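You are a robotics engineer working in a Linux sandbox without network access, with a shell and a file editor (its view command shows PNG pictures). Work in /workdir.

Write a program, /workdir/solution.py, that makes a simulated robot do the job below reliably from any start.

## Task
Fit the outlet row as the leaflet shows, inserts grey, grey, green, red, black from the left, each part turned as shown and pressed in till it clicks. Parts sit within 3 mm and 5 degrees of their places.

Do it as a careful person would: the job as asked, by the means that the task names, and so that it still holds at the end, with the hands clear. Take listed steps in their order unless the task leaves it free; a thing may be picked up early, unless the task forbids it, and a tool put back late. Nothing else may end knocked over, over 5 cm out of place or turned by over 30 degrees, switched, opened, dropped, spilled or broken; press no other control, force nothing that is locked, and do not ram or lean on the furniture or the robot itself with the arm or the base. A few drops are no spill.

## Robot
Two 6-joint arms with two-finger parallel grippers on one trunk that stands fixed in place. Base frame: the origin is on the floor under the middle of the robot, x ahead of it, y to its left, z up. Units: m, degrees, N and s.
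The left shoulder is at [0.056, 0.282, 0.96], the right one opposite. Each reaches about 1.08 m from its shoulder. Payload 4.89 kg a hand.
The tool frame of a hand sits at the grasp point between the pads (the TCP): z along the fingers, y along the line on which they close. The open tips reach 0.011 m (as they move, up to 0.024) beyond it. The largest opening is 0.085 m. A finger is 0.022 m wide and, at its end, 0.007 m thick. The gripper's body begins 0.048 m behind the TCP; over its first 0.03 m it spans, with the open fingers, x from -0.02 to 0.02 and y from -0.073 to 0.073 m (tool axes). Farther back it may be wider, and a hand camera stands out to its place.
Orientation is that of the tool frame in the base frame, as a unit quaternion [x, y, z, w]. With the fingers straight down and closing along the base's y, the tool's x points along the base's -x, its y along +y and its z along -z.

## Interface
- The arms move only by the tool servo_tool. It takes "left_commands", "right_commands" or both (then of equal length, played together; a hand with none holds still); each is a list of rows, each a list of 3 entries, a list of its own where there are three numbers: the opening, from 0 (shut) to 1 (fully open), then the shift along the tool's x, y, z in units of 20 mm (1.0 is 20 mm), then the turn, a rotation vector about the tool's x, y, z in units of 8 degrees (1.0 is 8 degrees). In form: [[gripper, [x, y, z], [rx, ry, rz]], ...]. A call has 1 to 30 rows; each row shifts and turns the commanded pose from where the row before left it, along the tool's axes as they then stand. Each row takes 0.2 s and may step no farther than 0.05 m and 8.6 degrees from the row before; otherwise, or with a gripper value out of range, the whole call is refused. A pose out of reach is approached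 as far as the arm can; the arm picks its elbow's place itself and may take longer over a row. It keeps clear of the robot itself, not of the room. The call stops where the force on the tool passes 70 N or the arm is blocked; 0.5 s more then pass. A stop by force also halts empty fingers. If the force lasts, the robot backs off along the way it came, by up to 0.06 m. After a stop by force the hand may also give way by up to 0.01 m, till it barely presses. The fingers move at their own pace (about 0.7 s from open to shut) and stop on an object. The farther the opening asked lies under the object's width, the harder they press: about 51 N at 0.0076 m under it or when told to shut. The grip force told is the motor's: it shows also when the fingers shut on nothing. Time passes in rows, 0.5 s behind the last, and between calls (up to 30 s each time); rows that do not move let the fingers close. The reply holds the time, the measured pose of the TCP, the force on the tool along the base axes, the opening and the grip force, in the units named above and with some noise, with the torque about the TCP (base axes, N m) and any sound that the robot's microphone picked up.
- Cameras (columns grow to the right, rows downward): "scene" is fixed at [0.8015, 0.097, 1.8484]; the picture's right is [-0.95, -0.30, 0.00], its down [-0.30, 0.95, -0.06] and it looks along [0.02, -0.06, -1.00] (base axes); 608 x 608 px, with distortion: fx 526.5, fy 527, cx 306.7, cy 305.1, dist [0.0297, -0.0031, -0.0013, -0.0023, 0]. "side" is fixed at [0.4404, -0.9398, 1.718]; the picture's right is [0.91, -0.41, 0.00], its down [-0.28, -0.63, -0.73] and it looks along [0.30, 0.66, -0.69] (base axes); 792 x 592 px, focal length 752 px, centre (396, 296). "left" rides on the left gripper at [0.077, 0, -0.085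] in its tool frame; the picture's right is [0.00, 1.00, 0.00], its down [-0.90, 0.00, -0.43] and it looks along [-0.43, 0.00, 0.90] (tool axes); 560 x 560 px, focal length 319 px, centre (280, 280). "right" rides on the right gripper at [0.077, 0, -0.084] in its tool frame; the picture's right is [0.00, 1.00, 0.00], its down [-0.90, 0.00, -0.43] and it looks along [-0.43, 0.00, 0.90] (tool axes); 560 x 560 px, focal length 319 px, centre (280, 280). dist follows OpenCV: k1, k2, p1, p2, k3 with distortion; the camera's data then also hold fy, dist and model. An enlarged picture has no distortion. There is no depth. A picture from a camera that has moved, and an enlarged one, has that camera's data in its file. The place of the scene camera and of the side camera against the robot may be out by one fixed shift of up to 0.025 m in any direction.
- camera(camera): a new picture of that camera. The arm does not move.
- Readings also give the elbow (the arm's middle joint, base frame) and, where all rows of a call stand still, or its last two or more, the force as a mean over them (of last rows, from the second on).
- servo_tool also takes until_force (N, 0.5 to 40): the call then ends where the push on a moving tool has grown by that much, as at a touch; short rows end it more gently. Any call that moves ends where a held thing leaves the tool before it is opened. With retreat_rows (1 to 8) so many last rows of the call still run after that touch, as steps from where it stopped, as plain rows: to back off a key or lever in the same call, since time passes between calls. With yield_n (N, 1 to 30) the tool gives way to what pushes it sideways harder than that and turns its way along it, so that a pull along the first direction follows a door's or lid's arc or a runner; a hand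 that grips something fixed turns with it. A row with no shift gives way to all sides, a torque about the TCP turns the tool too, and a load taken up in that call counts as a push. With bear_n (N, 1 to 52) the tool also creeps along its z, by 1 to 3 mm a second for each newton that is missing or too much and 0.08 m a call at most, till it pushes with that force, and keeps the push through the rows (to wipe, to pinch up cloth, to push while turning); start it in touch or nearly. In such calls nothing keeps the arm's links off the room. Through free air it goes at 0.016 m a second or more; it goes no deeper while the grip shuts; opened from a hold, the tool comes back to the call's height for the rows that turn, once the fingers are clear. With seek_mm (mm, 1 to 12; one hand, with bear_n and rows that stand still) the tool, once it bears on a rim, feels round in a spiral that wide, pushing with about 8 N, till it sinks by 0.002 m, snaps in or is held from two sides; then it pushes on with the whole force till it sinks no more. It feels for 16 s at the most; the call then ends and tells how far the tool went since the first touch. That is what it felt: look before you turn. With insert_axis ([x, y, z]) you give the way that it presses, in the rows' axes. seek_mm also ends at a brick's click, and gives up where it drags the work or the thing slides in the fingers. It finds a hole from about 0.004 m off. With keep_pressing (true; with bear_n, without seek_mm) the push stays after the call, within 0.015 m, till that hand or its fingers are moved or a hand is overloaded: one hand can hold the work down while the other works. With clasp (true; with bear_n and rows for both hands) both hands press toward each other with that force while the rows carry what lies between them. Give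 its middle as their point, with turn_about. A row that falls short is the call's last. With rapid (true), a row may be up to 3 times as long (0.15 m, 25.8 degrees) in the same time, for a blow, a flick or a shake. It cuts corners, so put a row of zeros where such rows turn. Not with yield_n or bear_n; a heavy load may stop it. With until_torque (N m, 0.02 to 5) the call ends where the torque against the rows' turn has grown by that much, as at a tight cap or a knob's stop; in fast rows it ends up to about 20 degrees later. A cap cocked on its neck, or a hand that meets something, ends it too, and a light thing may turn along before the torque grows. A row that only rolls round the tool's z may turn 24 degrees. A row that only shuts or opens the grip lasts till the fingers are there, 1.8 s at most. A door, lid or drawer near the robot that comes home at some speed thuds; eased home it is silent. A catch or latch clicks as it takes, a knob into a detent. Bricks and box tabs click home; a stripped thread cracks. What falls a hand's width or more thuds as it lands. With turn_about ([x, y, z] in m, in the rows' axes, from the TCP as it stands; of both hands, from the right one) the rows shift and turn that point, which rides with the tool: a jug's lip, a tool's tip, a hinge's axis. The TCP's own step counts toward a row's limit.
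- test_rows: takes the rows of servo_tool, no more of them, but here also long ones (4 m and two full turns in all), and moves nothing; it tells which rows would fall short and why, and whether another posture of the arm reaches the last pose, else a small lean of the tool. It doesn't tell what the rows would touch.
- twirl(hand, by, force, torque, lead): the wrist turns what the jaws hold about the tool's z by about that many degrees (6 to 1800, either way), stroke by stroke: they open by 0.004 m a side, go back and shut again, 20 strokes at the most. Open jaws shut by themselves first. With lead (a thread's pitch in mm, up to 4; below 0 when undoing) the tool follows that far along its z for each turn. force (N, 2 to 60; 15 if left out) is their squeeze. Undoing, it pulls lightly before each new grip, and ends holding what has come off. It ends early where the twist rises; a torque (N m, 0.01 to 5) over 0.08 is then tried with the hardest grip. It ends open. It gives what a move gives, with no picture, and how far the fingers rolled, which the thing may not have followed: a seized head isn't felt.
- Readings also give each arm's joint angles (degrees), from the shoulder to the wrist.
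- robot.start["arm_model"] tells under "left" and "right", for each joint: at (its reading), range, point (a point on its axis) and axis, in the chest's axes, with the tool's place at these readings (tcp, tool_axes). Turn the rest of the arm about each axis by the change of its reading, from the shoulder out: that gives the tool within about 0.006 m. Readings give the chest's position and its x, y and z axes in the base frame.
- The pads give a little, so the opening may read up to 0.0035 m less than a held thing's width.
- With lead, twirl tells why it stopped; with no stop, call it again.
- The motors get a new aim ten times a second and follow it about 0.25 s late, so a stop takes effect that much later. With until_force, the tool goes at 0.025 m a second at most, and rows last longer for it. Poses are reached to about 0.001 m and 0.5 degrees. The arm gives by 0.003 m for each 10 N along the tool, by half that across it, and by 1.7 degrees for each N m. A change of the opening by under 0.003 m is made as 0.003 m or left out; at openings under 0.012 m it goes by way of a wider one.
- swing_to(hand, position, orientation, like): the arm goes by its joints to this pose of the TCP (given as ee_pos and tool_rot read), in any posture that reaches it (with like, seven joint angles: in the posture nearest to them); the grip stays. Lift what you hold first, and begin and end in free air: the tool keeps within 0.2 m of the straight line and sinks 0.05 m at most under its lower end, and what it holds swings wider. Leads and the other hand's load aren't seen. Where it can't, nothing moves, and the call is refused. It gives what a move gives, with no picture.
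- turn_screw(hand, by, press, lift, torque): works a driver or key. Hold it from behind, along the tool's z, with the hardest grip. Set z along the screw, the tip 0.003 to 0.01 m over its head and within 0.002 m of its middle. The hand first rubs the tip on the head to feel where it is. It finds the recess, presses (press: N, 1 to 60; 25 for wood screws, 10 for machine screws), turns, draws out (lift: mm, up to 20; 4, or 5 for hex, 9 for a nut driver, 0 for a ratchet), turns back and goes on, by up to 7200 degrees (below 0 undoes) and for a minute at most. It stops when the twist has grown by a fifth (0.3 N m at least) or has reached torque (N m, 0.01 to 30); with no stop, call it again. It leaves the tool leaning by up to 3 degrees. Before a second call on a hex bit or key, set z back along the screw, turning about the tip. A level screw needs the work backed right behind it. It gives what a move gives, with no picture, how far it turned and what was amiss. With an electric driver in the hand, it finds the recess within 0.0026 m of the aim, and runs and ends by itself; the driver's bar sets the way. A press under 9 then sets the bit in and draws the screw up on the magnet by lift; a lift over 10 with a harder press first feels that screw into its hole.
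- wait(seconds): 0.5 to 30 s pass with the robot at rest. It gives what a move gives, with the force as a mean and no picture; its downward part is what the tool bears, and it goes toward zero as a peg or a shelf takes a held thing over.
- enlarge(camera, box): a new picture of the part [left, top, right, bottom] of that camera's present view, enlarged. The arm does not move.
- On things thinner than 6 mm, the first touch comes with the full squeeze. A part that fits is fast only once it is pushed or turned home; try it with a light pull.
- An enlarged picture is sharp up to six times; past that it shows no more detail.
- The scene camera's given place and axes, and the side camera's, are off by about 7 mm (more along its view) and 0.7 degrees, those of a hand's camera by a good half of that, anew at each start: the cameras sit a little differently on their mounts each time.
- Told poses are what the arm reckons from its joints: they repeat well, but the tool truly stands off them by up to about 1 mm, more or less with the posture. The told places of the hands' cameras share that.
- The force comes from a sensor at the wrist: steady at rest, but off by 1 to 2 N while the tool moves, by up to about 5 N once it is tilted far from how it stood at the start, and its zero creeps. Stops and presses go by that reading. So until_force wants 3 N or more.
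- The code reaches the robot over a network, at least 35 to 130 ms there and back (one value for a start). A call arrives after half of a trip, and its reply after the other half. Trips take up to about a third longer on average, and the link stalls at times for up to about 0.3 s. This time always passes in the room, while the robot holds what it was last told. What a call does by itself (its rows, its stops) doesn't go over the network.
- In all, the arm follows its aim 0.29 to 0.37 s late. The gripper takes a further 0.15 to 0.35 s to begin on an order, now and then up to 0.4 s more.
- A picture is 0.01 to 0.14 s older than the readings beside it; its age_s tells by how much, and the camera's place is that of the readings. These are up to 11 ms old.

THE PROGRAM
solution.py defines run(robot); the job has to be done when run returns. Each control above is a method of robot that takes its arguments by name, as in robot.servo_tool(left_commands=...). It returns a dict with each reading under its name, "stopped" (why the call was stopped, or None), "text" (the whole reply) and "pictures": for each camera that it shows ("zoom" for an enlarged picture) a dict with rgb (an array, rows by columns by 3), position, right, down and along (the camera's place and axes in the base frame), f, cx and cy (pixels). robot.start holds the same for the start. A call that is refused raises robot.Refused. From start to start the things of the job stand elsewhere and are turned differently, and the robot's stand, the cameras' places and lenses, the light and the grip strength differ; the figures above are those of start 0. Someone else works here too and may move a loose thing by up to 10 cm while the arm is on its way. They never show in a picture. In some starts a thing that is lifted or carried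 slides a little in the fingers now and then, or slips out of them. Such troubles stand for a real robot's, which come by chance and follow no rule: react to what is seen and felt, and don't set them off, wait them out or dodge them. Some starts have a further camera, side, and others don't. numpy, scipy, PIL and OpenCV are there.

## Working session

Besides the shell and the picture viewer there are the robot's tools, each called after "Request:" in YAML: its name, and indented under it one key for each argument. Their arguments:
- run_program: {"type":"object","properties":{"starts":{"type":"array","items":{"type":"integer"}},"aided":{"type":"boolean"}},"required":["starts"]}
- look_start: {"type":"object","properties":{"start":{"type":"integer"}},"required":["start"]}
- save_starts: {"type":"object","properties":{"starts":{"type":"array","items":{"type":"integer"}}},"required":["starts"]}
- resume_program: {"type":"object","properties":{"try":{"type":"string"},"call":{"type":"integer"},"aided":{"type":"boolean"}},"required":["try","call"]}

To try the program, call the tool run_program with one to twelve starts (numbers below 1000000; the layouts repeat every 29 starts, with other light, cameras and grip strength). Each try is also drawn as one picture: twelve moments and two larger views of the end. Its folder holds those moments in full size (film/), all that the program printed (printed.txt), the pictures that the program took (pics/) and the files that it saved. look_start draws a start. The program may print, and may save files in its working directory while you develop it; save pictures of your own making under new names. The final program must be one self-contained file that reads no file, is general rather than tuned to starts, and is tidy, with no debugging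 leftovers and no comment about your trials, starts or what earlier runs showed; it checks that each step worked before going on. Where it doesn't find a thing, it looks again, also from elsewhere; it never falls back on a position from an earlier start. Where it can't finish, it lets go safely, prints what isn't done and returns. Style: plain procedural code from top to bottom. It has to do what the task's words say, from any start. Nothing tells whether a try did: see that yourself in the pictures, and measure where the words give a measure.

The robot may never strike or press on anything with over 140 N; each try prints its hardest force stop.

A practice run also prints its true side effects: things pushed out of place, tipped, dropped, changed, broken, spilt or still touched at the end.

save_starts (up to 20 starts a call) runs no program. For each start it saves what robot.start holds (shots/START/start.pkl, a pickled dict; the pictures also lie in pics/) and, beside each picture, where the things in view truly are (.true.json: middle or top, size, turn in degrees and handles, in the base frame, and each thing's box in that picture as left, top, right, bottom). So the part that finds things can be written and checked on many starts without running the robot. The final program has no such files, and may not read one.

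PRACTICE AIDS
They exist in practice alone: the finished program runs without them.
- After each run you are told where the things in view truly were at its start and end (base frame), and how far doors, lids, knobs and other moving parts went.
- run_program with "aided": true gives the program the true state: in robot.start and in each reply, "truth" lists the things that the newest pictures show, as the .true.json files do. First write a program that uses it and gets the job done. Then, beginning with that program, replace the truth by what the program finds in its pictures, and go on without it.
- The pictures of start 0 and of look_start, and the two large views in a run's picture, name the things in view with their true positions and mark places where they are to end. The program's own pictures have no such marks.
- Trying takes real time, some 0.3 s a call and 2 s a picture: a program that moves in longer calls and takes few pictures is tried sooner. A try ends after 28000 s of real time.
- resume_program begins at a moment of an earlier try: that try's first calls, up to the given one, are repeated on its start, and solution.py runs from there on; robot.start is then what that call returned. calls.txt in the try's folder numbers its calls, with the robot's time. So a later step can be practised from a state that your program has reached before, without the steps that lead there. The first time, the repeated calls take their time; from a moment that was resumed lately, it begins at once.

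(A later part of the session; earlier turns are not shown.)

View /tmp/m0.png

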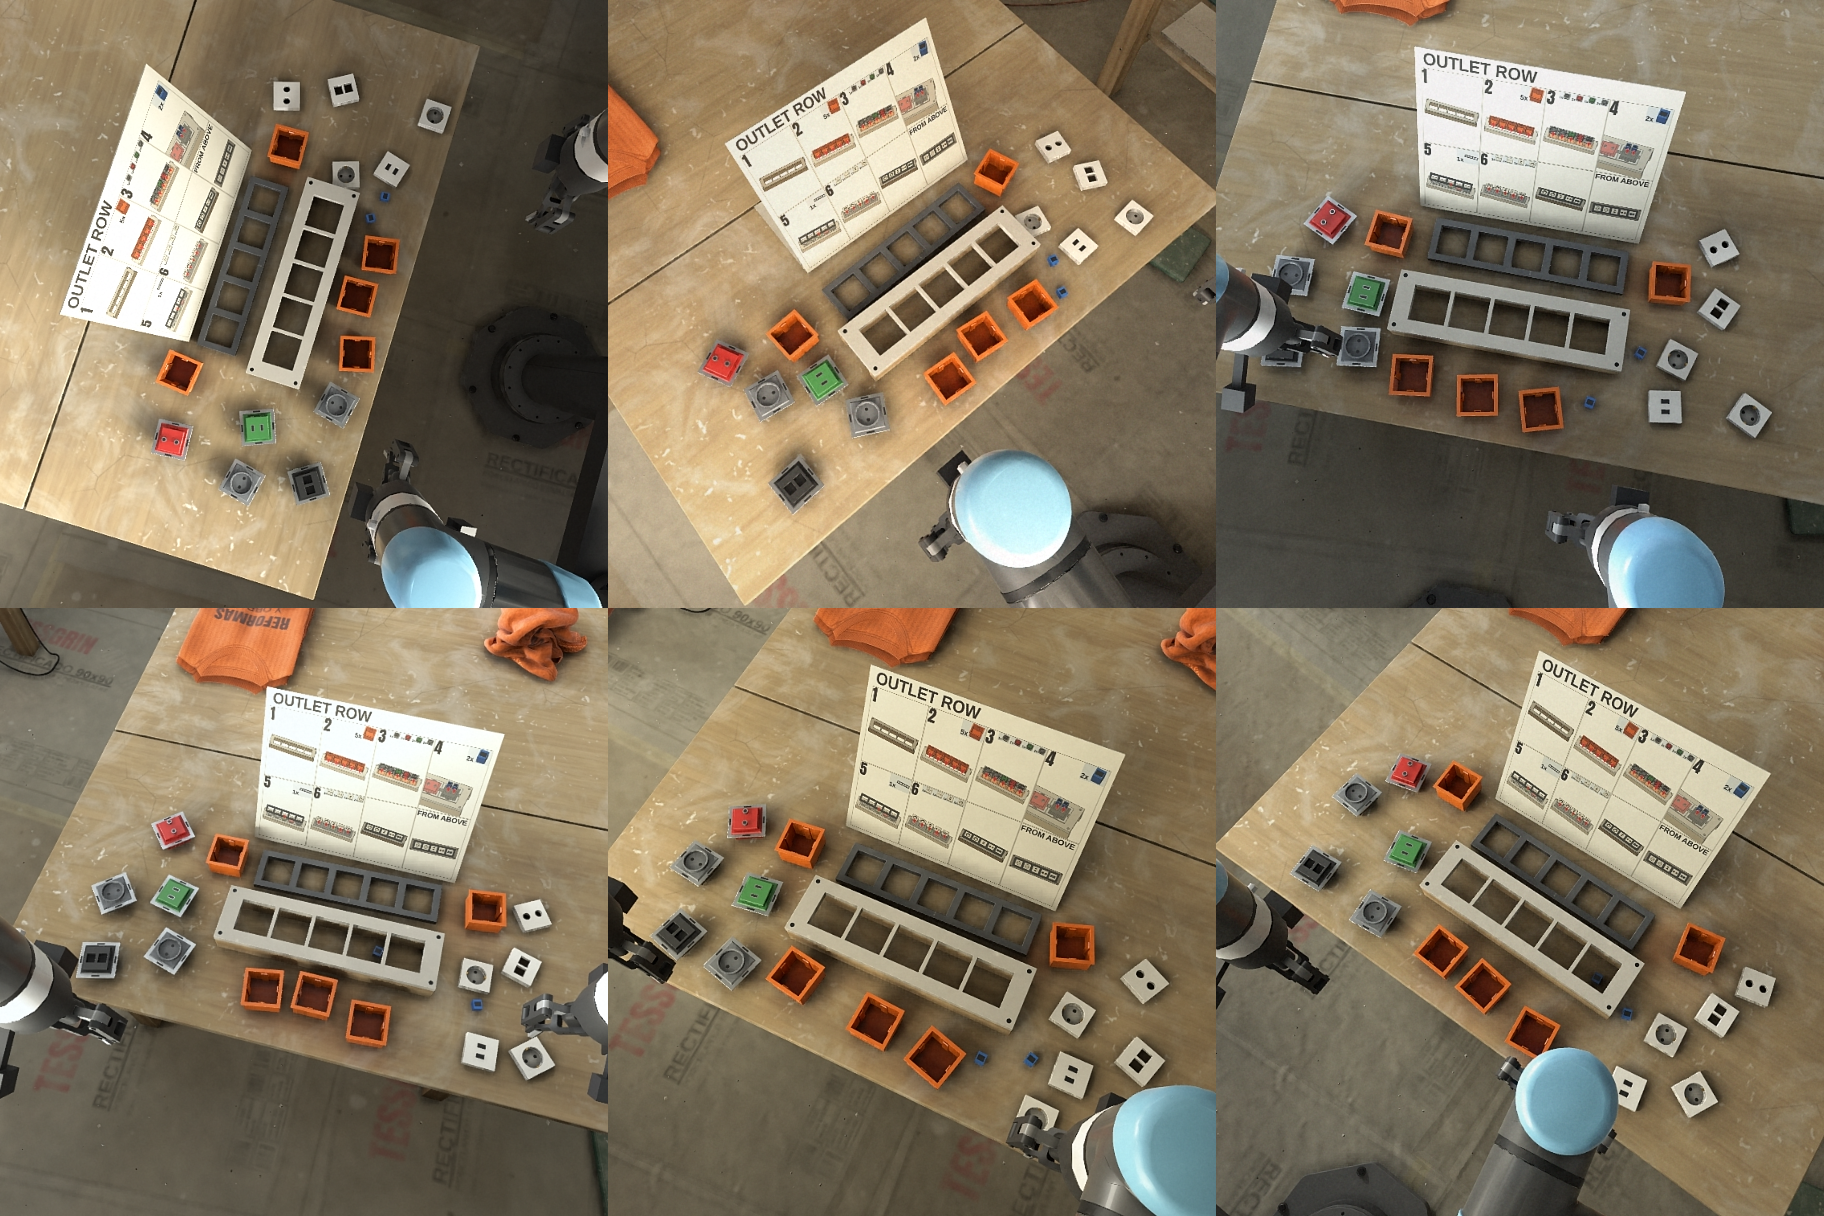

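View /tmp/m1.png

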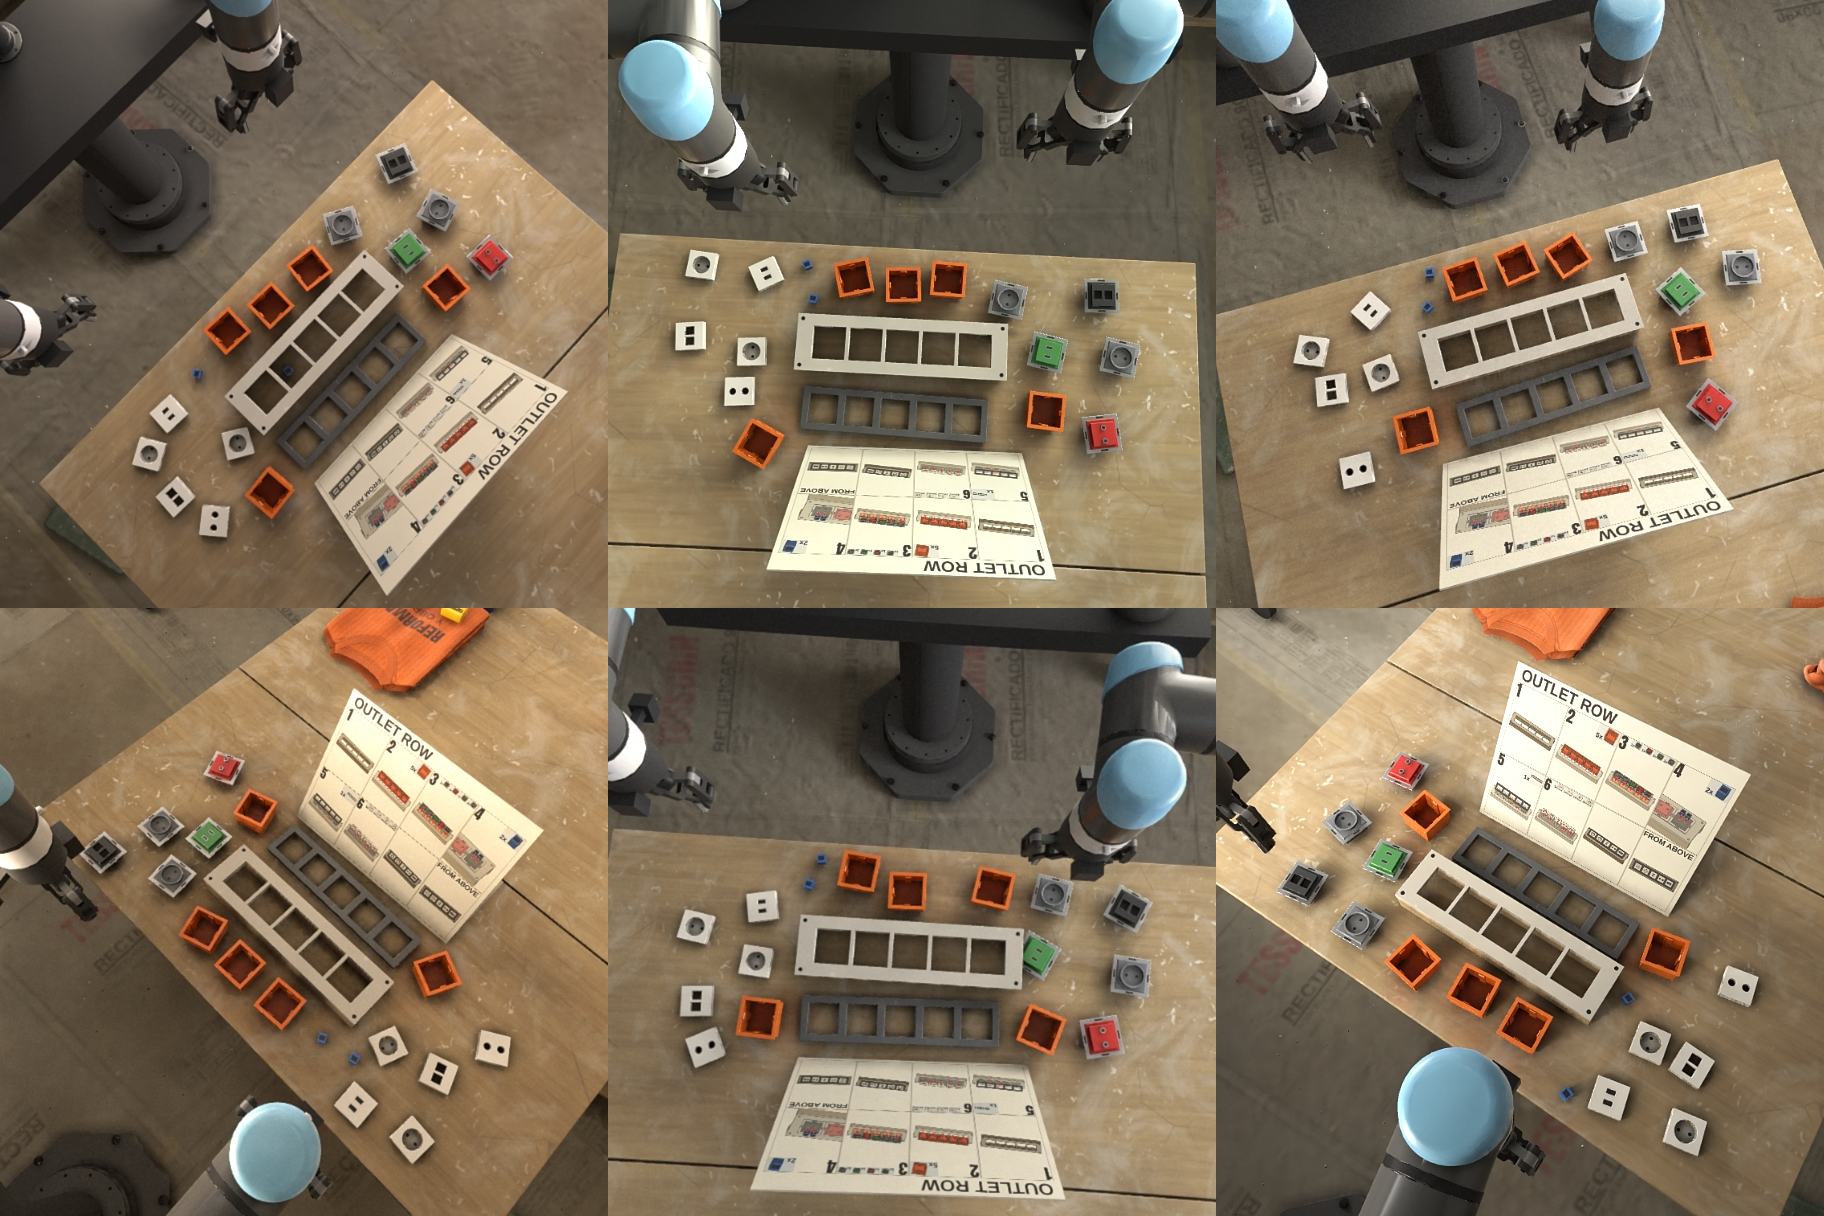

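```bash
cd /workdir; cat > /tmp/b.py <<'E'
import json,glob,pickle,numpy as np
for s in range(40):
    th={}
    for f in glob.glob(f'shots/{s}/pics/*.true.json'):
        for t in json.load(open(f))['things']:
            th[(t['name'],tuple(t['centre']))]=t
    st=pickle.load(open(f'shots/{s}/start.pkl','rb'))
    print(s,len(th),st['chest position'],st['chest axes'][0],st['left_ee_pos'],st['right_ee_pos'],list(st['pictures']), st['pictures']['left']['f'],st['pictures']['left']['rgb'].shape, st['pictures']['scene']['position'])
    print('   ',[(k[0][:9],k[1][:2],t['yaw']) for k,t in th.items() if 'jack' in k[0] or 'frame' in k[0] or 'wall' in k[0] or 'panel' in k[0]], set(k[1][2] for k in th if 'frame' in k[0]))
    if s==0:
        names=set()
    names|=set(k[0] for k in th)
print(names)
E
python3 /tmp/b.py
cat > solution.py <<'E'
import numpy as np, cv2
def run(robot):
    r=robot.enlarge(camera='scene',box=[1410-1216,40,1700-1216,250])
    for i in range(4):
        for j in range(2):
            x=1415-1216+i*62; y=60+j*75+i*10
            robot.enlarge(camera='scene',box=[x,y,x+90,y+90])
E
```

```text
0 16 [-0.0001, -0.0001, 0.96] [1.0, -0.0004, 0.0] [0.6217, 0.2688, 1.0918] [0.5233, -0.2, 1.0953] ['scene', 'right', 'left', 'side'] 319.1 (560, 560, 3) [0.8015 0.097  1.8484]
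    [('network j', (0.727, -0.173), -61.0), ('network j', (0.712, -0.225), -85.0), ('five-way ', (0.95, 0.0), -90.0)] {0.746}
1 16 [0.0001, -0.0001, 0.9603] [1.0, -0.0004, 0.0] [0.5089, 0.2355, 1.092] [0.5096, -0.2337, 1.0618] ['scene', 'right', 'left', 'side'] 319.1 (560, 560, 3) [0.5505 0.2987 1.8064]
    [('network j', (0.671, -0.185), -104.0), ('network j', (0.732, -0.22), -108.0), ('five-way ', (0.939, -0.009), -88.0)] {0.746}
2 16 [0.0001, 0.0001, 0.9599] [1.0, -0.0004, 0.0] [0.6856, 0.2539, 1.0436] [0.533, -0.1741, 1.068] ['scene', 'right', 'left', 'side'] 319.1 (560, 560, 3) [ 0.5907 -0.0671  1.8243]
    [('network j', (0.811, -0.24), -112.0), ('network j', (0.707, -0.164), -99.0), ('five-way ', (0.955, -0.011), -90.0)] {0.746}
3 16 [-0.0001, 0.0, 0.9601] [1.0, -0.0004, 0.0] [0.5072, 0.2396, 1.1053] [0.6564, -0.3443, 1.0337] ['scene', 'right', 'left', 'side'] 319.1 (560, 560, 3) [ 0.411  -0.0787  1.7678]
    [('network j', (0.826, -0.095), -99.0), ('network j', (0.769, -0.288), -75.0), ('five-way ', (0.951, -0.009), -89.0)] {0.746}
4 16 [-0.0001, -0.0001, 0.96] [1.0, -0.0004, 0.0] [0.5834, 0.2555, 1.0416] [0.5799, -0.3002, 1.0962] ['scene', 'right', 'left', 'side'] 319.1 (560, 560, 3) [ 0.4876 -0.1671  1.7658]
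    [('network j', (0.711, -0.178), -93.0), ('network j', (0.743, -0.251), -104.0), ('five-way ', (0.943, 0.002), -89.0)] {0.746}
5 16 [0.0001, -0.0, 0.9601] [1.0, -0.0004, 0.0] [0.5315, 0.1782, 1.0426] [0.5793, -0.2006, 1.0487] ['scene', 'right', 'left', 'side'] 319.1 (560, 560, 3) [ 0.5556 -0.1758  1.8019]
    [('network j', (0.792, -0.228), -71.0), ('network j', (0.816, -0.15), -85.0), ('five-way ', (0.938, 0.009), -90.0)] {0.746}
6 16 [-0.0001, 0.0, 0.9599] [1.0, -0.0004, 0.0] [0.5257, 0.195, 1.0902] [0.5342, -0.2728, 1.0081] ['scene', 'right', 'left', 'side'] 319.1 (560, 560, 3) [ 0.856  -0.0363  1.8459]
    [('network j', (0.821, -0.082), -95.0), ('network j', (0.688, -0.217), -59.0), ('five-way ', (0.946, -0.02), -90.0)] {0.746}
7 16 [0.0001, 0.0, 0.9601] [1.0, -0.0004, 0.0] [0.5494, 0.2274, 1.0911] [0.637, -0.2201, 1.0971] ['scene', 'right', 'left', 'side'] 319.1 (560, 560, 3) [0.9176 0.0387 1.8583]
    [('network j', (0.729, -0.187), -98.0), ('network j', (0.658, -0.205), -64.0), ('five-way ', (0.951, -0.008), -91.0)] {0.746}
8 16 [0.0, -0.0, 0.9602] [1.0, -0.0004, 0.0] [0.5787, 0.1825, 0.9967] [0.5191, -0.2121, 1.0639] ['scene', 'right', 'left', 'side'] 319.1 (560, 560, 3) [ 0.9917 -0.0512  1.8341]
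    [('network j', (0.714, -0.18), -61.0), ('network j', (0.647, -0.159), -99.0), ('five-way ', (0.947, 0.008), -88.0)] {0.746}
9 16 [-0.0001, 0.0002, 0.9599] [1.0, -0.0004, 0.0] [0.5617, 0.2044, 1.0458] [0.5417, -0.2586, 0.9977] ['scene', 'right', 'left', 'side'] 319.1 (560, 560, 3) [ 0.547  -0.2748  1.7984]
    [('network j', (0.712, -0.177), -61.0), ('network j', (0.727, -0.245), -74.0), ('five-way ', (0.953, -0.001), -91.0)] {0.746}
10 16 [0.0001, -0.0, 0.9602] [1.0, -0.0004, 0.0] [0.6929, 0.223, 1.0155] [0.6603, -0.3413, 1.0652] ['scene', 'right', 'left', 'side'] 319.1 (560, 560, 3) [0.9319 0.0246 1.8219]
    [('network j', (0.647, -0.184), -82.0), ('network j', (0.699, -0.203), -102.0), ('five-way ', (0.946, -0.011), -88.0)] {0.746}
11 16 [-0.0002, -0.0001, 0.9601] [1.0, -0.0004, 0.0] [0.6662, 0.3292, 1.0457] [0.5318, -0.1753, 1.0653] ['scene', 'right', 'left', 'side'] 319.1 (560, 560, 3) [ 0.5122 -0.2271  1.7905]
    [('network j', (0.842, -0.238), -115.0), ('network j', (0.649, -0.233), -109.0), ('five-way ', (0.936, -0.003), -90.0)] {0.746}
12 16 [-0.0, -0.0002, 0.96] [1.0, -0.0004, 0.0] [0.5249, 0.1971, 1.0207] [0.5321, -0.1763, 1.0623] ['scene', 'right', 'left', 'side'] 319.1 (560, 560, 3) [0.5583 0.3016 1.797 ]
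    [('network j', (0.686, -0.175), -101.0), ('network j', (0.721, -0.185), -102.0), ('five-way ', (0.947, 0.011), -91.0)] {0.746}
13 16 [-0.0001, -0.0001, 0.96] [1.0, -0.0004, 0.0] [0.6488, 0.2701, 1.0623] [0.5392, -0.272, 1.0924] ['scene', 'right', 'left', 'side'] 319.1 (560, 560, 3) [ 0.5066 -0.0736  1.8241]
    [('network j', (0.72, -0.148), -99.0), ('network j', (0.701, -0.204), -58.0), ('five-way ', (0.941, -0.014), -92.0)] {0.746}
14 16 [0.0, -0.0002, 0.9599] [1.0, -0.0004, 0.0] [0.5332, 0.1722, 1.0335] [0.6323, -0.3307, 1.09] ['scene', 'right', 'left', 'side'] 319.1 (560, 560, 3) [0.5814 0.1442 1.8269]
    [('network j', (0.676, -0.171), -98.0), ('network j', (0.714, -0.228), -57.0), ('five-way ', (0.945, 0.003), -88.0)] {0.746}
15 16 [0.0, -0.0001, 0.9598] [1.0, -0.0004, 0.0] [0.5601, 0.2477, 1.018] [0.6758, -0.295, 1.057] ['scene', 'right', 'left', 'side'] 319.1 (560, 560, 3) [0.9104 0.0405 1.8429]
    [('network j', (0.666, -0.196), -96.0), ('network j', (0.72, -0.231), -92.0), ('five-way ', (0.945, 0.003), -93.0)] {0.746}
16 16 [-0.0, 0.0, 0.9598] [1.0, -0.0004, 0.0] [0.534, 0.1704, 1.0808] [0.5929, -0.3005, 1.058] ['scene', 'right', 'left', 'side'] 319.1 (560, 560, 3) [0.4803 0.1107 1.7901]
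    [('network j', (0.823, -0.228), -120.0), ('network j', (0.72, -0.225), -112.0), ('five-way ', (0.942, -0.001), -91.0)] {0.746}
17 16 [-0.0001, 0.0, 0.9601] [1.0, -0.0004, 0.0] [0.6016, 0.2563, 1.0891] [0.7106, -0.3361, 1.0068] ['scene', 'right', 'left', 'side'] 319.1 (560, 560, 3) [ 1.0033 -0.0588  1.8507]
    [('network j', (0.773, -0.252), -85.0), ('network j', (0.666, -0.173), -68.0), ('five-way ', (0.944, 0.012), -89.0)] {0.746}
18 16 [0.0002, 0.0, 0.96] [1.0, -0.0004, 0.0] [0.6477, 0.2391, 1.0443] [0.5713, -0.2723, 1.0839] ['scene', 'right', 'left', 'side'] 319.1 (560, 560, 3) [ 0.804  -0.2106  1.8428]
    [('network j', (0.701, -0.178), -96.0), ('network j', (0.649, -0.184), -94.0), ('five-way ', (0.938, -0.009), -91.0)] {0.746}
19 16 [0.0001, 0.0, 0.9598] [1.0, -0.0004, 0.0] [0.5714, 0.2039, 1.0698] [0.553, -0.2628, 1.0859] ['scene', 'right', 'left', 'side'] 319.1 (560, 560, 3) [0.4419 0.3469 2.1126]
    [('network j', (0.677, -0.192), -90.0), ('network j', (0.715, -0.21), -91.0), ('five-way ', (0.947, 0.014), -89.0)] {0.746}
20 16 [0.0, 0.0001, 0.96] [1.0, -0.0004, 0.0] [0.536, 0.1655, 1.035] [0.5131, -0.226, 1.0555] ['scene', 'right', 'left', 'side'] 319.1 (560, 560, 3) [0.5373 0.0059 1.8148]
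    [('network j', (0.751, -0.234), -93.0), ('network j', (0.833, -0.221), -82.0), ('five-way ', (0.948, -0.009), -91.0)] {0.746}
21 16 [0.0, 0.0001, 0.9599] [1.0, -0.0004, 0.0] [0.531, 0.1795, 1.1025] [0.518, -0.214, 1.1017] ['scene', 'right', 'left', 'side'] 319.1 (560, 560, 3) [ 0.5849 -0.1517  1.8151]
    [('network j', (0.754, -0.241), -100.0), ('network j', (0.764, -0.278), -121.0), ('five-way ', (0.953, -0.012), -90.0)] {0.746}
22 16 [0.0001, 0.0001, 0.96] [1.0, 0.0, 0.0] [0.5772, 0.2606, 1.0387] [0.5725, -0.3238, 1.0313] ['scene', 'right', 'left', 'side'] 319.1 (560, 560, 3) [ 0.475  -0.0707  1.7683]
    [('network j', (0.732, -0.171), -57.0), ('network j', (0.7, -0.22), -101.0), ('five-way ', (0.941, 0.01), -90.0)] {0.746}
23 16 [-0.0001, -0.0, 0.9601] [1.0, -0.0004, 0.0] [0.5304, 0.1805, 1.0923] [0.5275, -0.1893, 1.0106] ['scene', 'right', 'left', 'side'] 319.1 (560, 560, 3) [ 0.464  -0.2007  1.7754]
    [('network j', (0.824, -0.133), -87.0), ('network j', (0.707, -0.193), -80.0), ('five-way ', (0.937, -0.015), -91.0)] {0.746}
24 16 [-0.0, -0.0001, 0.9599] [1.0, -0.0004, 0.0] [0.518, 0.2143, 1.0758] [0.624, -0.2337, 1.0114] ['scene', 'right', 'left', 'side'] 319.1 (560, 560, 3) [0.5372 0.277  1.7671]
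    [('network j', (0.813, -0.132), -94.0), ('network j', (0.708, -0.233), -72.0), ('five-way ', (0.938, -0.013), -89.0)] {0.746}
25 16 [-0.0001, 0.0001, 0.96] [1.0, 0.0, 0.0] [0.6235, 0.2641, 1.0246] [0.5072, -0.2385, 1.0216] ['scene', 'right', 'left', 'side'] 319.1 (560, 560, 3) [ 0.5129 -0.1843  1.8122]
    [('network j', (0.65, -0.163), -73.0), ('network j', (0.714, -0.17), -71.0), ('five-way ', (0.953, 0.003), -89.0)] {0.746}
26 16 [-0.0001, -0.0, 0.96] [1.0, -0.0004, 0.0] [0.5926, 0.3067, 1.0833] [0.6118, -0.2894, 1.0923] ['scene', 'right', 'left', 'side'] 319.1 (560, 560, 3) [0.6556 0.1011 1.8437]
    [('network j', (0.767, -0.237), -87.0), ('network j', (0.711, -0.187), -61.0), ('five-way ', (0.952, 0.017), -89.0)] {0.746}
27 16 [0.0, -0.0001, 0.96] [1.0, -0.0004, 0.0] [0.5803, 0.2689, 1.0354] [0.5506, -0.2662, 1.0045] ['scene', 'right', 'left', 'side'] 319.1 (560, 560, 3) [ 0.9187 -0.0175  1.8438]
    [('network j', (0.735, -0.122), -87.0), ('network j', (0.641, -0.18), -88.0), ('five-way ', (0.95, 0.017), -89.0)] {0.746}
28 16 [0.0002, -0.0001, 0.9599] [1.0, -0.0004, 0.0] [0.5331, 0.1736, 1.0805] [0.5338, -0.1714, 1.0394] ['scene', 'right', 'left', 'side'] 319.1 (560, 560, 3) [ 0.5619 -0.1377  1.8181]
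    [('network j', (0.726, -0.191), -71.0), ('network j', (0.647, -0.245), -73.0), ('five-way ', (0.935, 0.004), -89.0)] {0.746}
29 16 [-0.0001, 0.0001, 0.9599] [1.0, -0.0004, 0.0] [0.5486, 0.2741, 1.096] [0.5877, -0.1907, 1.0843] ['scene', 'right', 'left', 'side'] 319.1 (560, 560, 3) [ 0.8631 -0.2035  1.832 ]
    [('network j', (0.727, -0.173), -61.0), ('network j', (0.712, -0.225), -85.0), ('five-way ', (0.95, 0.0), -90.0)] {0.746}
30 16 [-0.0001, -0.0, 0.9601] [1.0, -0.0004, 0.0] [0.6183, 0.1923, 1.0646] [0.617, -0.2394, 1.0149] ['scene', 'right', 'left', 'side'] 319.1 (560, 560, 3) [ 0.4198 -0.0775  2.1576]
    [('network j', (0.671, -0.185), -104.0), ('network j', (0.732, -0.22), -108.0), ('five-way ', (0.939, -0.009), -88.0)] {0.746}
31 16 [0.0, -0.0002, 0.9602] [1.0, -0.0004, 0.0] [0.5701, 0.1792, 1.0056] [0.6792, -0.2187, 1.017] ['scene', 'right', 'left', 'side'] 319.1 (560, 560, 3) [0.5929 0.1717 1.8049]
    [('network j', (0.811, -0.24), -112.0), ('network j', (0.707, -0.164), -99.0), ('five-way ', (0.955, -0.011), -90.0)] {0.746}
32 16 [-0.0002, 0.0, 0.9598] [1.0, -0.0004, 0.0] [0.5343, 0.1688, 1.0742] [0.5656, -0.2483, 1.0445] ['scene', 'right', 'left', 'side'] 319.1 (560, 560, 3) [ 0.5686 -0.0624  1.8202]
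    [('network j', (0.826, -0.095), -99.0), ('network j', (0.769, -0.288), -75.0), ('five-way ', (0.951, -0.009), -89.0)] {0.746}
33 16 [-0.0, 0.0001, 0.96] [1.0, -0.0004, 0.0] [0.5249, 0.1965, 1.056] [0.544, -0.2608, 1.0684] ['scene', 'right', 'left', 'side'] 319.1 (560, 560, 3) [ 0.6915 -0.0885  1.8361]
    [('network j', (0.711, -0.178), -93.0), ('network j', (0.743, -0.251), -104.0), ('five-way ', (0.943, 0.002), -89.0)] {0.746}
34 16 [-0.0002, -0.0, 0.9599] [1.0, -0.0004, 0.0] [0.5723, 0.2505, 1.0302] [0.6613, -0.3383, 1.0496] ['scene', 'right', 'left', 'side'] 319.1 (560, 560, 3) [ 0.7002 -0.0158  1.8386]
    [('network j', (0.792, -0.228), -71.0), ('network j', (0.816, -0.15), -85.0), ('five-way ', (0.938, 0.009), -90.0)] {0.746}
35 16 [0.0, -0.0001, 0.96] [1.0, -0.0004, 0.0] [0.557, 0.2948, 1.0078] [0.5798, -0.3055, 1.0757] ['scene', 'right', 'left', 'side'] 319.1 (560, 560, 3) [0.5774 0.0607 1.8169]
    [('network j', (0.821, -0.082), -95.0), ('network j', (0.688, -0.217), -59.0), ('five-way ', (0.946, -0.02), -90.0)] {0.746}
36 16 [0.0001, -0.0001, 0.96] [1.0, -0.0004, 0.0] [0.6483, 0.3336, 1.1011] [0.5061, -0.2402, 1.1028] ['scene', 'right', 'left', 'side'] 319.1 (560, 560, 3) [0.4926 0.0281 1.8114]
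    [('network j', (0.729, -0.187), -98.0), ('network j', (0.658, -0.205), -64.0), ('five-way ', (0.951, -0.008), -91.0)] {0.746}
37 16 [-0.0001, -0.0001, 0.96] [1.0, -0.0004, 0.0] [0.6655, 0.3529, 1.0374] [0.6859, -0.2817, 0.9961] ['scene', 'right', 'left', 'side'] 319.1 (560, 560, 3) [0.5178 0.0917 1.8027]
    [('network j', (0.714, -0.18), -61.0), ('network j', (0.647, -0.159), -99.0), ('five-way ', (0.947, 0.008), -88.0)] {0.746}
38 16 [0.0001, -0.0, 0.9601] [1.0, -0.0004, 0.0] [0.5267, 0.1921, 1.0938] [0.5744, -0.2011, 1.0977] ['scene', 'right', 'left', 'side'] 319.1 (560, 560, 3) [0.5229 0.2449 1.8033]
    [('network j', (0.712, -0.177), -61.0), ('network j', (0.727, -0.245), -74.0), ('five-way ', (0.953, -0.001), -91.0)] {0.746}
39 16 [-0.0, -0.0, 0.96] [1.0, -0.0004, 0.0] [0.6595, 0.2556, 1.074] [0.5223, -0.2035, 1.0545] ['scene', 'right', 'left', 'side'] 319.1 (560, 560, 3) [ 0.4636 -0.1207  1.7588]
    [('network j', (0.647, -0.184), -82.0), ('network j', (0.699, -0.203), -102.0), ('five-way ', (0.946, -0.011), -88.0)] {0.746}
{'charger insert', 'power insert', 'charger cover', 'flush box', 'five-way frame', 'data insert', 'power cover', 'aerial insert', 'network jack'}
```

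Request:
run_program:
  starts: [2]
  aided: true

```text
start 2: the program ran to its end; ended at 1 s after 9 calls; force stops 0; side effects: none; picture: runs/003_start2/film.png
truly, at the start (base frame, m): flush box middle [0.943, 0.245, 0.762], turned -94.0 degrees; flush box middle [0.696, 0.148, 0.762], turned -82.0 degrees; flush box middle [0.682, 0.03, 0.762], turned -79.0 degrees; flush box middle [0.678, -0.081, 0.762], turned -74.0 degrees; flush box middle [0.942, -0.272, 0.762], turned -85.0 degrees; power insert middle [0.73, 0.252, 0.758], turned 7.0 degrees; power insert middle [0.835, 0.4, 0.758], turned -87.0 degrees; charger insert middle [0.825, 0.262, 0.758], turned -93.0 degrees; aerial insert middle [0.951, 0.36, 0.761], turned -25.0 degrees; data insert middle [0.707, 0.379, 0.758], turned -83.0 degrees; network jack middle [0.811, -0.24, 0.748], turned -112.0 degrees; network jack middle [0.707, -0.164, 0.748], turned -99.0 degrees; five-way frame middle [0.955, -0.011, 0.746], turned -90.0 degrees; power cover middle [0.736, -0.442, 0.747], turned -118.0 degrees; power cover middle [0.81, -0.307, 0.747], turned -19.0 degrees; charger cover middle [0.724, -0.295, 0.747], turned -81.0 degrees
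truly, at the end (base frame, m): flush box middle [0.943, 0.245, 0.762], turned -94.0 degrees; flush box middle [0.696, 0.148, 0.762], turned -82.0 degrees; flush box middle [0.682, 0.03, 0.762], turned -79.0 degrees; flush box middle [0.678, -0.081, 0.762], turned -74.0 degrees; flush box middle [0.942, -0.272, 0.762], turned -85.0 degrees; power insert middle [0.73, 0.252, 0.758], turned 7.0 degrees; power insert middle [0.835, 0.4, 0.758], turned -87.0 degrees; charger insert middle [0.825, 0.262, 0.758], turned -93.0 degrees; aerial insert middle [0.951, 0.36, 0.761], turned -25.0 degrees; data insert middle [0.707, 0.379, 0.758], turned -83.0 degrees; network jack middle [0.811, -0.24, 0.748], turned -112.0 degrees; network jack middle [0.707, -0.164, 0.748], turned -99.0 degrees; five-way frame middle [0.955, -0.011, 0.746], turned -90.0 degrees; power cover middle [0.736, -0.442, 0.747], turned -118.0 degrees; power cover middle [0.81, -0.307, 0.747], turned -19.0 degrees; charger cover middle [0.724, -0.295, 0.747], turned -81.0 degrees
```

```bash
cd /workdir; ls -R runs/003_start2 | head -60; cat runs/003_start2/calls.txt; python3 -c "
from PIL import Image; import glob
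for f in sorted(glob.glob('runs/003_start2/pics/*.png')): print(f, Image.open(f).size)"; cat runs/003_start2/pics/001*.json
```

```text
runs/003_start2:
calls.txt
film
film.png
pics
printed.txt
solution.py

runs/003_start2/film:
00_0s.png
01_0s.png
02_0s.png
03_0s.png
04_0s.png
05_0s.png
06_1s.png
07_1s.png
08_1s.png
09_1s.png
10_1s.png
11_1s.png

runs/003_start2/pics:
000_left.json
000_left.png
000_right.json
000_right.png
000_scene.json
000_scene.png
000_side.json
000_side.png
001_zoom.json
001_zoom.png
002_zoom.json
002_zoom.png
003_zoom.json
003_zoom.png
004_zoom.json
004_zoom.png
005_zoom.json
005_zoom.png
006_zoom.json
006_zoom.png
007_zoom.json
007_zoom.png
008_zoom.json
008_zoom.png
009_zoom.json
009_zoom.png
1 0.1 s enlarge
2 0.2 s enlarge
3 0.2 s enlarge
4 0.3 s enlarge
5 0.4 s enlarge
6 0.5 s enlarge
7 0.5 s enlarge
8 0.6 s enlarge
9 0.7 s enlarge
runs/003_start2/pics/000_left.png (560, 560)
runs/003_start2/pics/000_right.png (560, 560)
runs/003_start2/pics/000_scene.png (608, 608)
runs/003_start2/pics/000_side.png (792, 592)
runs/003_start2/pics/001_zoom.png (608, 608)
runs/003_start2/pics/002_zoom.png (608, 608)
runs/003_start2/pics/003_zoom.png (608, 608)
runs/003_start2/pics/004_zoom.png (608, 608)
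runs/003_start2/pics/005_zoom.png (608, 608)
runs/003_start2/pics/006_zoom.png (608, 608)
runs/003_start2/pics/007_zoom.png (608, 608)
runs/003_start2/pics/008_zoom.png (608, 608)
runs/003_start2/pics/009_zoom.png (608, 608)
{"position": [0.5907, -0.0671, 1.8243], "right": [0.1842, -0.9829, 0.0], "down": [-0.9531, -0.1786, -0.2443], "along": [0.2401, 0.045, -0.9697], "f": 1249.1, "cx": 235.8, "cy": 637.7, "age_s": 0.082}
```

View /workdir/runs/003_start2/film.png

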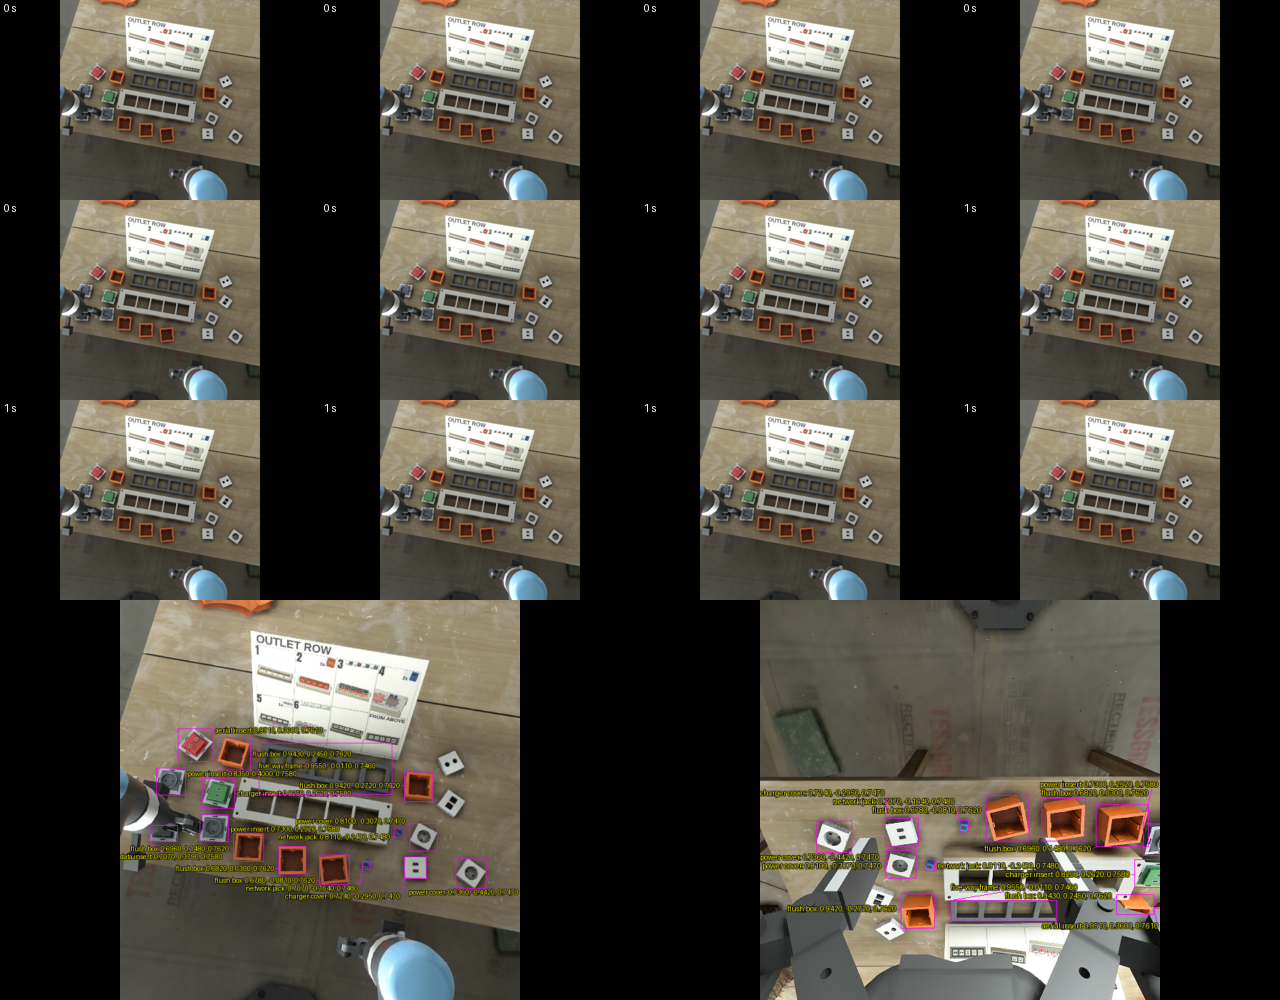

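```bash
cd /workdir; cat > mont.py <<'E'
import sys
from PIL import Image
def mont(files,out,cols=3,W=608):
    rows=(len(files)+cols-1)//cols
    im=Image.new('RGB',(W*cols,W*rows))
    for i,f in enumerate(files):
        a=Image.open(f).convert('RGB'); s=W/max(a.size)
        im.paste(a.resize((int(a.size[0]*s),int(a.size[1]*s)),Image.LANCZOS),((i%cols)*W,(i//cols)*W))
    im.save(out)
if __name__=='__main__':
    mont(sys.argv[4:],sys.argv[1],int(sys.argv[2]),int(sys.argv[3]))
E
P=runs/003_start2/pics; python3 mont.py /tmp/m.png 3 608 $P/004_zoom.png $P/006_zoom.png $P/008_zoom.png $P/005_zoom.png $P/007_zoom.png $P/009_zoom.png
```

```text
(no output)
```

View /tmp/m.png

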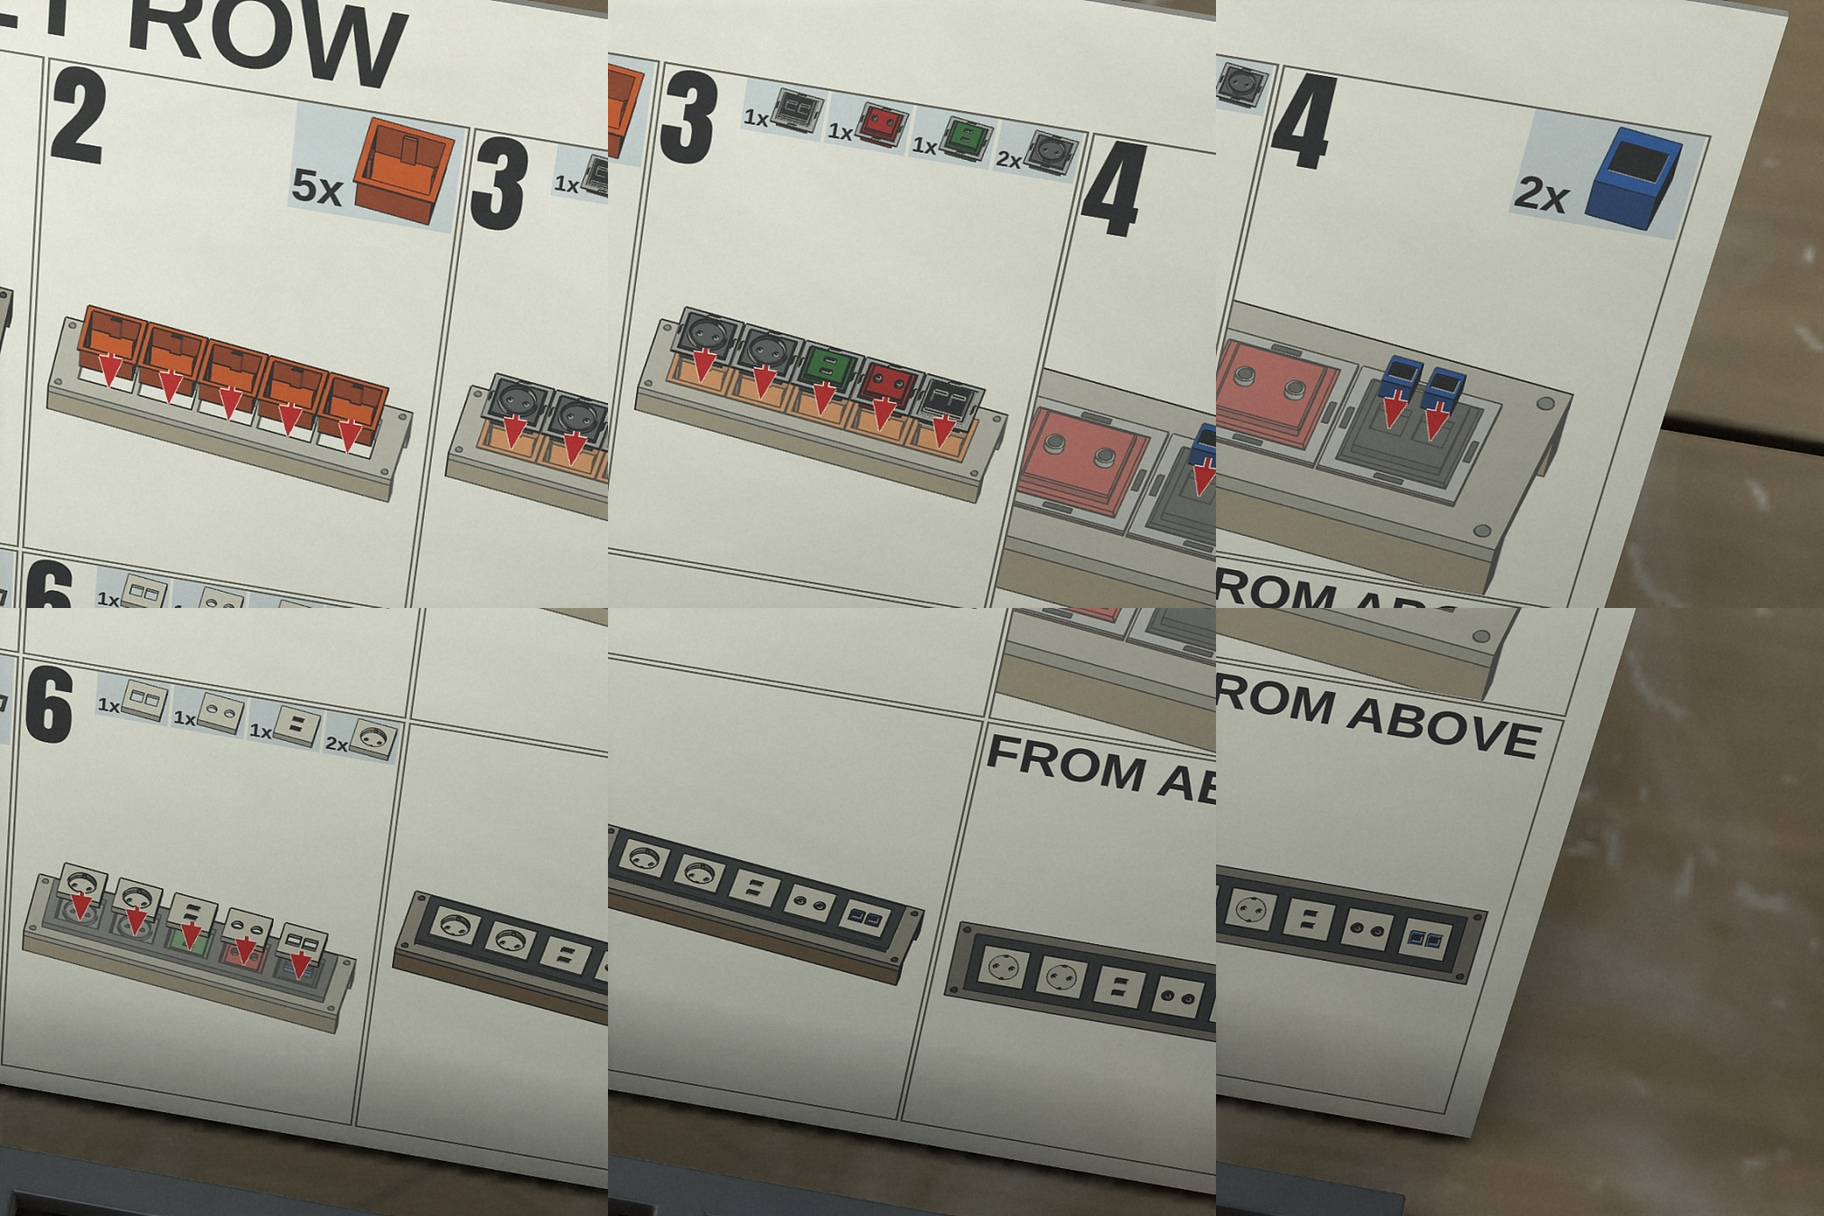

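```bash
cd /workdir; mkdir -p dev; cat > dev/lib0.py <<'E'
import numpy as np, cv2, pickle
from scipy.spatial.transform import Rotation as Rot
DOWN=np.diag([-1.,1.,-1.])
def Rz(d): return Rot.from_euler('z',d,degrees=True).as_matrix()
def Ry(d): return Rot.from_euler('y',d,degrees=True).as_matrix()
def Rx(d): return Rot.from_euler('x',d,degrees=True).as_matrix()
S={}
LOG=[]
def init(robot):
    S['robot']=robot; S['r']=robot.start
    for h in('left','right'):
        S[h]=dict(p=np.array(robot.start[h+'_ee_pos']),R=Rot.from_quat(robot.start[h+'_tool_rot']).as_matrix(),g=min(1,robot.start[h+'_grip_width']/0.085))
def meas(h):
    r=S['r']; return np.array(r[h+'_ee_pos']),Rot.from_quat(r[h+'_tool_rot']).as_matrix()
def sync(h):
    S[h]['p'],S[h]['R']=meas(h)
def rows_to(p0,R0,p1,R1,g,step=0.045,ang=8.0,n=None):
    rv=Rot.from_matrix(R0.T@R1).as_rotvec()
    if n is None: n=max(1,int(np.ceil(max(np.linalg.norm(p1-p0)/step,np.degrees(np.linalg.norm(rv))/ang))))
    rows=[];R=R0
    for i in range(n):
        rows.append([float(g),(R.T@(p1-p0)/n/0.02).tolist(),(np.degrees(rv)/n/8).tolist()])
        R=R@Rot.from_rotvec(rv/n).as_matrix()
    return rows
def show(h,tag=''):
    r=S['r'];p,R=meas(h)
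    print(tag,h,'t',r['time_s'],'p',np.round(p*1000,1),'err',np.round((p-S[h]['p'])*1000,1),'rot',np.round(np.degrees(Rot.from_matrix(R@S[h]['R'].T).as_rotvec()),2),'F',r[h+'_ft_force'],'T',r[h+'_torque'],'w',r[h+'_grip_width'],r[h+'_gripper_force'],r['stopped'],[l for l in r['text'].split('\n') if not l.startswith(('left_','right_','chest','time_s'))])
def move(h,p=None,R=None,g=None,step=0.045,still=0,tag='',**kw):
    a=S[h]; p=a['p'] if p is None else np.array(p,float); R=a['R'] if R is None else R; g=a['g'] if g is None else g
    rows=rows_to(a['p'],a['R'],p,R,g,step)+[[float(g),[0,0,0],[0,0,0]]]*still
    for i in range(0,len(rows),30):
        S['r']=S['robot'].servo_tool(**{h+'_commands':rows[i:i+30]},**kw)
        if S['r']['stopped']: break
    a.update(p=p,R=R,g=g)
    show(h,tag)
    if S['r']['stopped']: sync(h)
    return S['r']
def snap(h,box=None,tag=''):
    r=S['robot'].camera(camera=h) if box is None else S['robot'].enlarge(camera=h,box=box)
    pic=r['pictures'][h if box is None else 'zoom']
    LOG.append(dict(tag=tag,cam=h,box=box,pic=pic,read={k:v for k,v in r.items() if k not in('pictures',)}))
    return pic
CAMP=np.array([0.077,0,-0.085]); CAMA=np.array([-0.43,0,0.903])
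def aim(h,pt,dist,R):
    move(h,np.array(pt)-R@(CAMP+CAMA*dist),R,still=1)
def save():
    pickle.dump(LOG,open('log.pkl','wb'))
E
cat > dev/e1.py <<'E'
def run(robot):
    init(robot)
    print(robot.start['truth'])
    T=robot.start['truth']
    r=move('left',[0.6,0.4,1.1],DOWN)
    print(r.keys(), list(r['pictures']))
    def part(h,pt,size,yaws=(0,),dist=0.2,tilt=0):
        for y in yaws:
            aim(h,pt,dist,Rz(y)@Ry(tilt)@DOWN)
            w=319*size/dist/2
            snap(h,[280-w,280-w,280+w,280+w])
    # start 2
    part('left',[0.696,0.148,0.77],0.12,(0,80),dist=0.22)
    part('left',[0.696,0.148,0.77],0.12,(0,),dist=0.22,tilt=25.5)
    for pt in ([0.73,0.252,0.765],[0.825,0.262,0.765],[0.951,0.36,0.765],[0.707,0.379,0.765]):
        part('left',pt,0.11,(0,),dist=0.22,tilt=25.5)
        part('left',pt,0.11,(0,),dist=0.22,tilt=-20)
    snap('left')
    move('left',[0.6,0.4,1.1],DOWN)
    for pt in ([0.736,-0.442,0.75],[0.724,-0.295,0.75],[0.86,-0.385,0.75],[0.99,-0.36,0.75]):
        part('right',pt,0.12,(0,),dist=0.22,tilt=25.5)
        part('right',pt,0.12,(0,),dist=0.22,tilt=-20)
    part('right',[0.707,-0.164,0.75],0.04,(0,),dist=0.22,tilt=25.5)
    part('right',[0.707,-0.164,0.75],0.04,(0,70),dist=0.22,tilt=-10)
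    part('right',[0.82,-0.15,0.785],0.16,(0,70),dist=0.25,tilt=-10)
    part('right',[0.955,-0.15,0.75],0.13,(0,70),dist=0.25,tilt=0)
    snap('right')
    save()
E
cat dev/lib0.py dev/e1.py > solution.py
```

```text
(no output)
```

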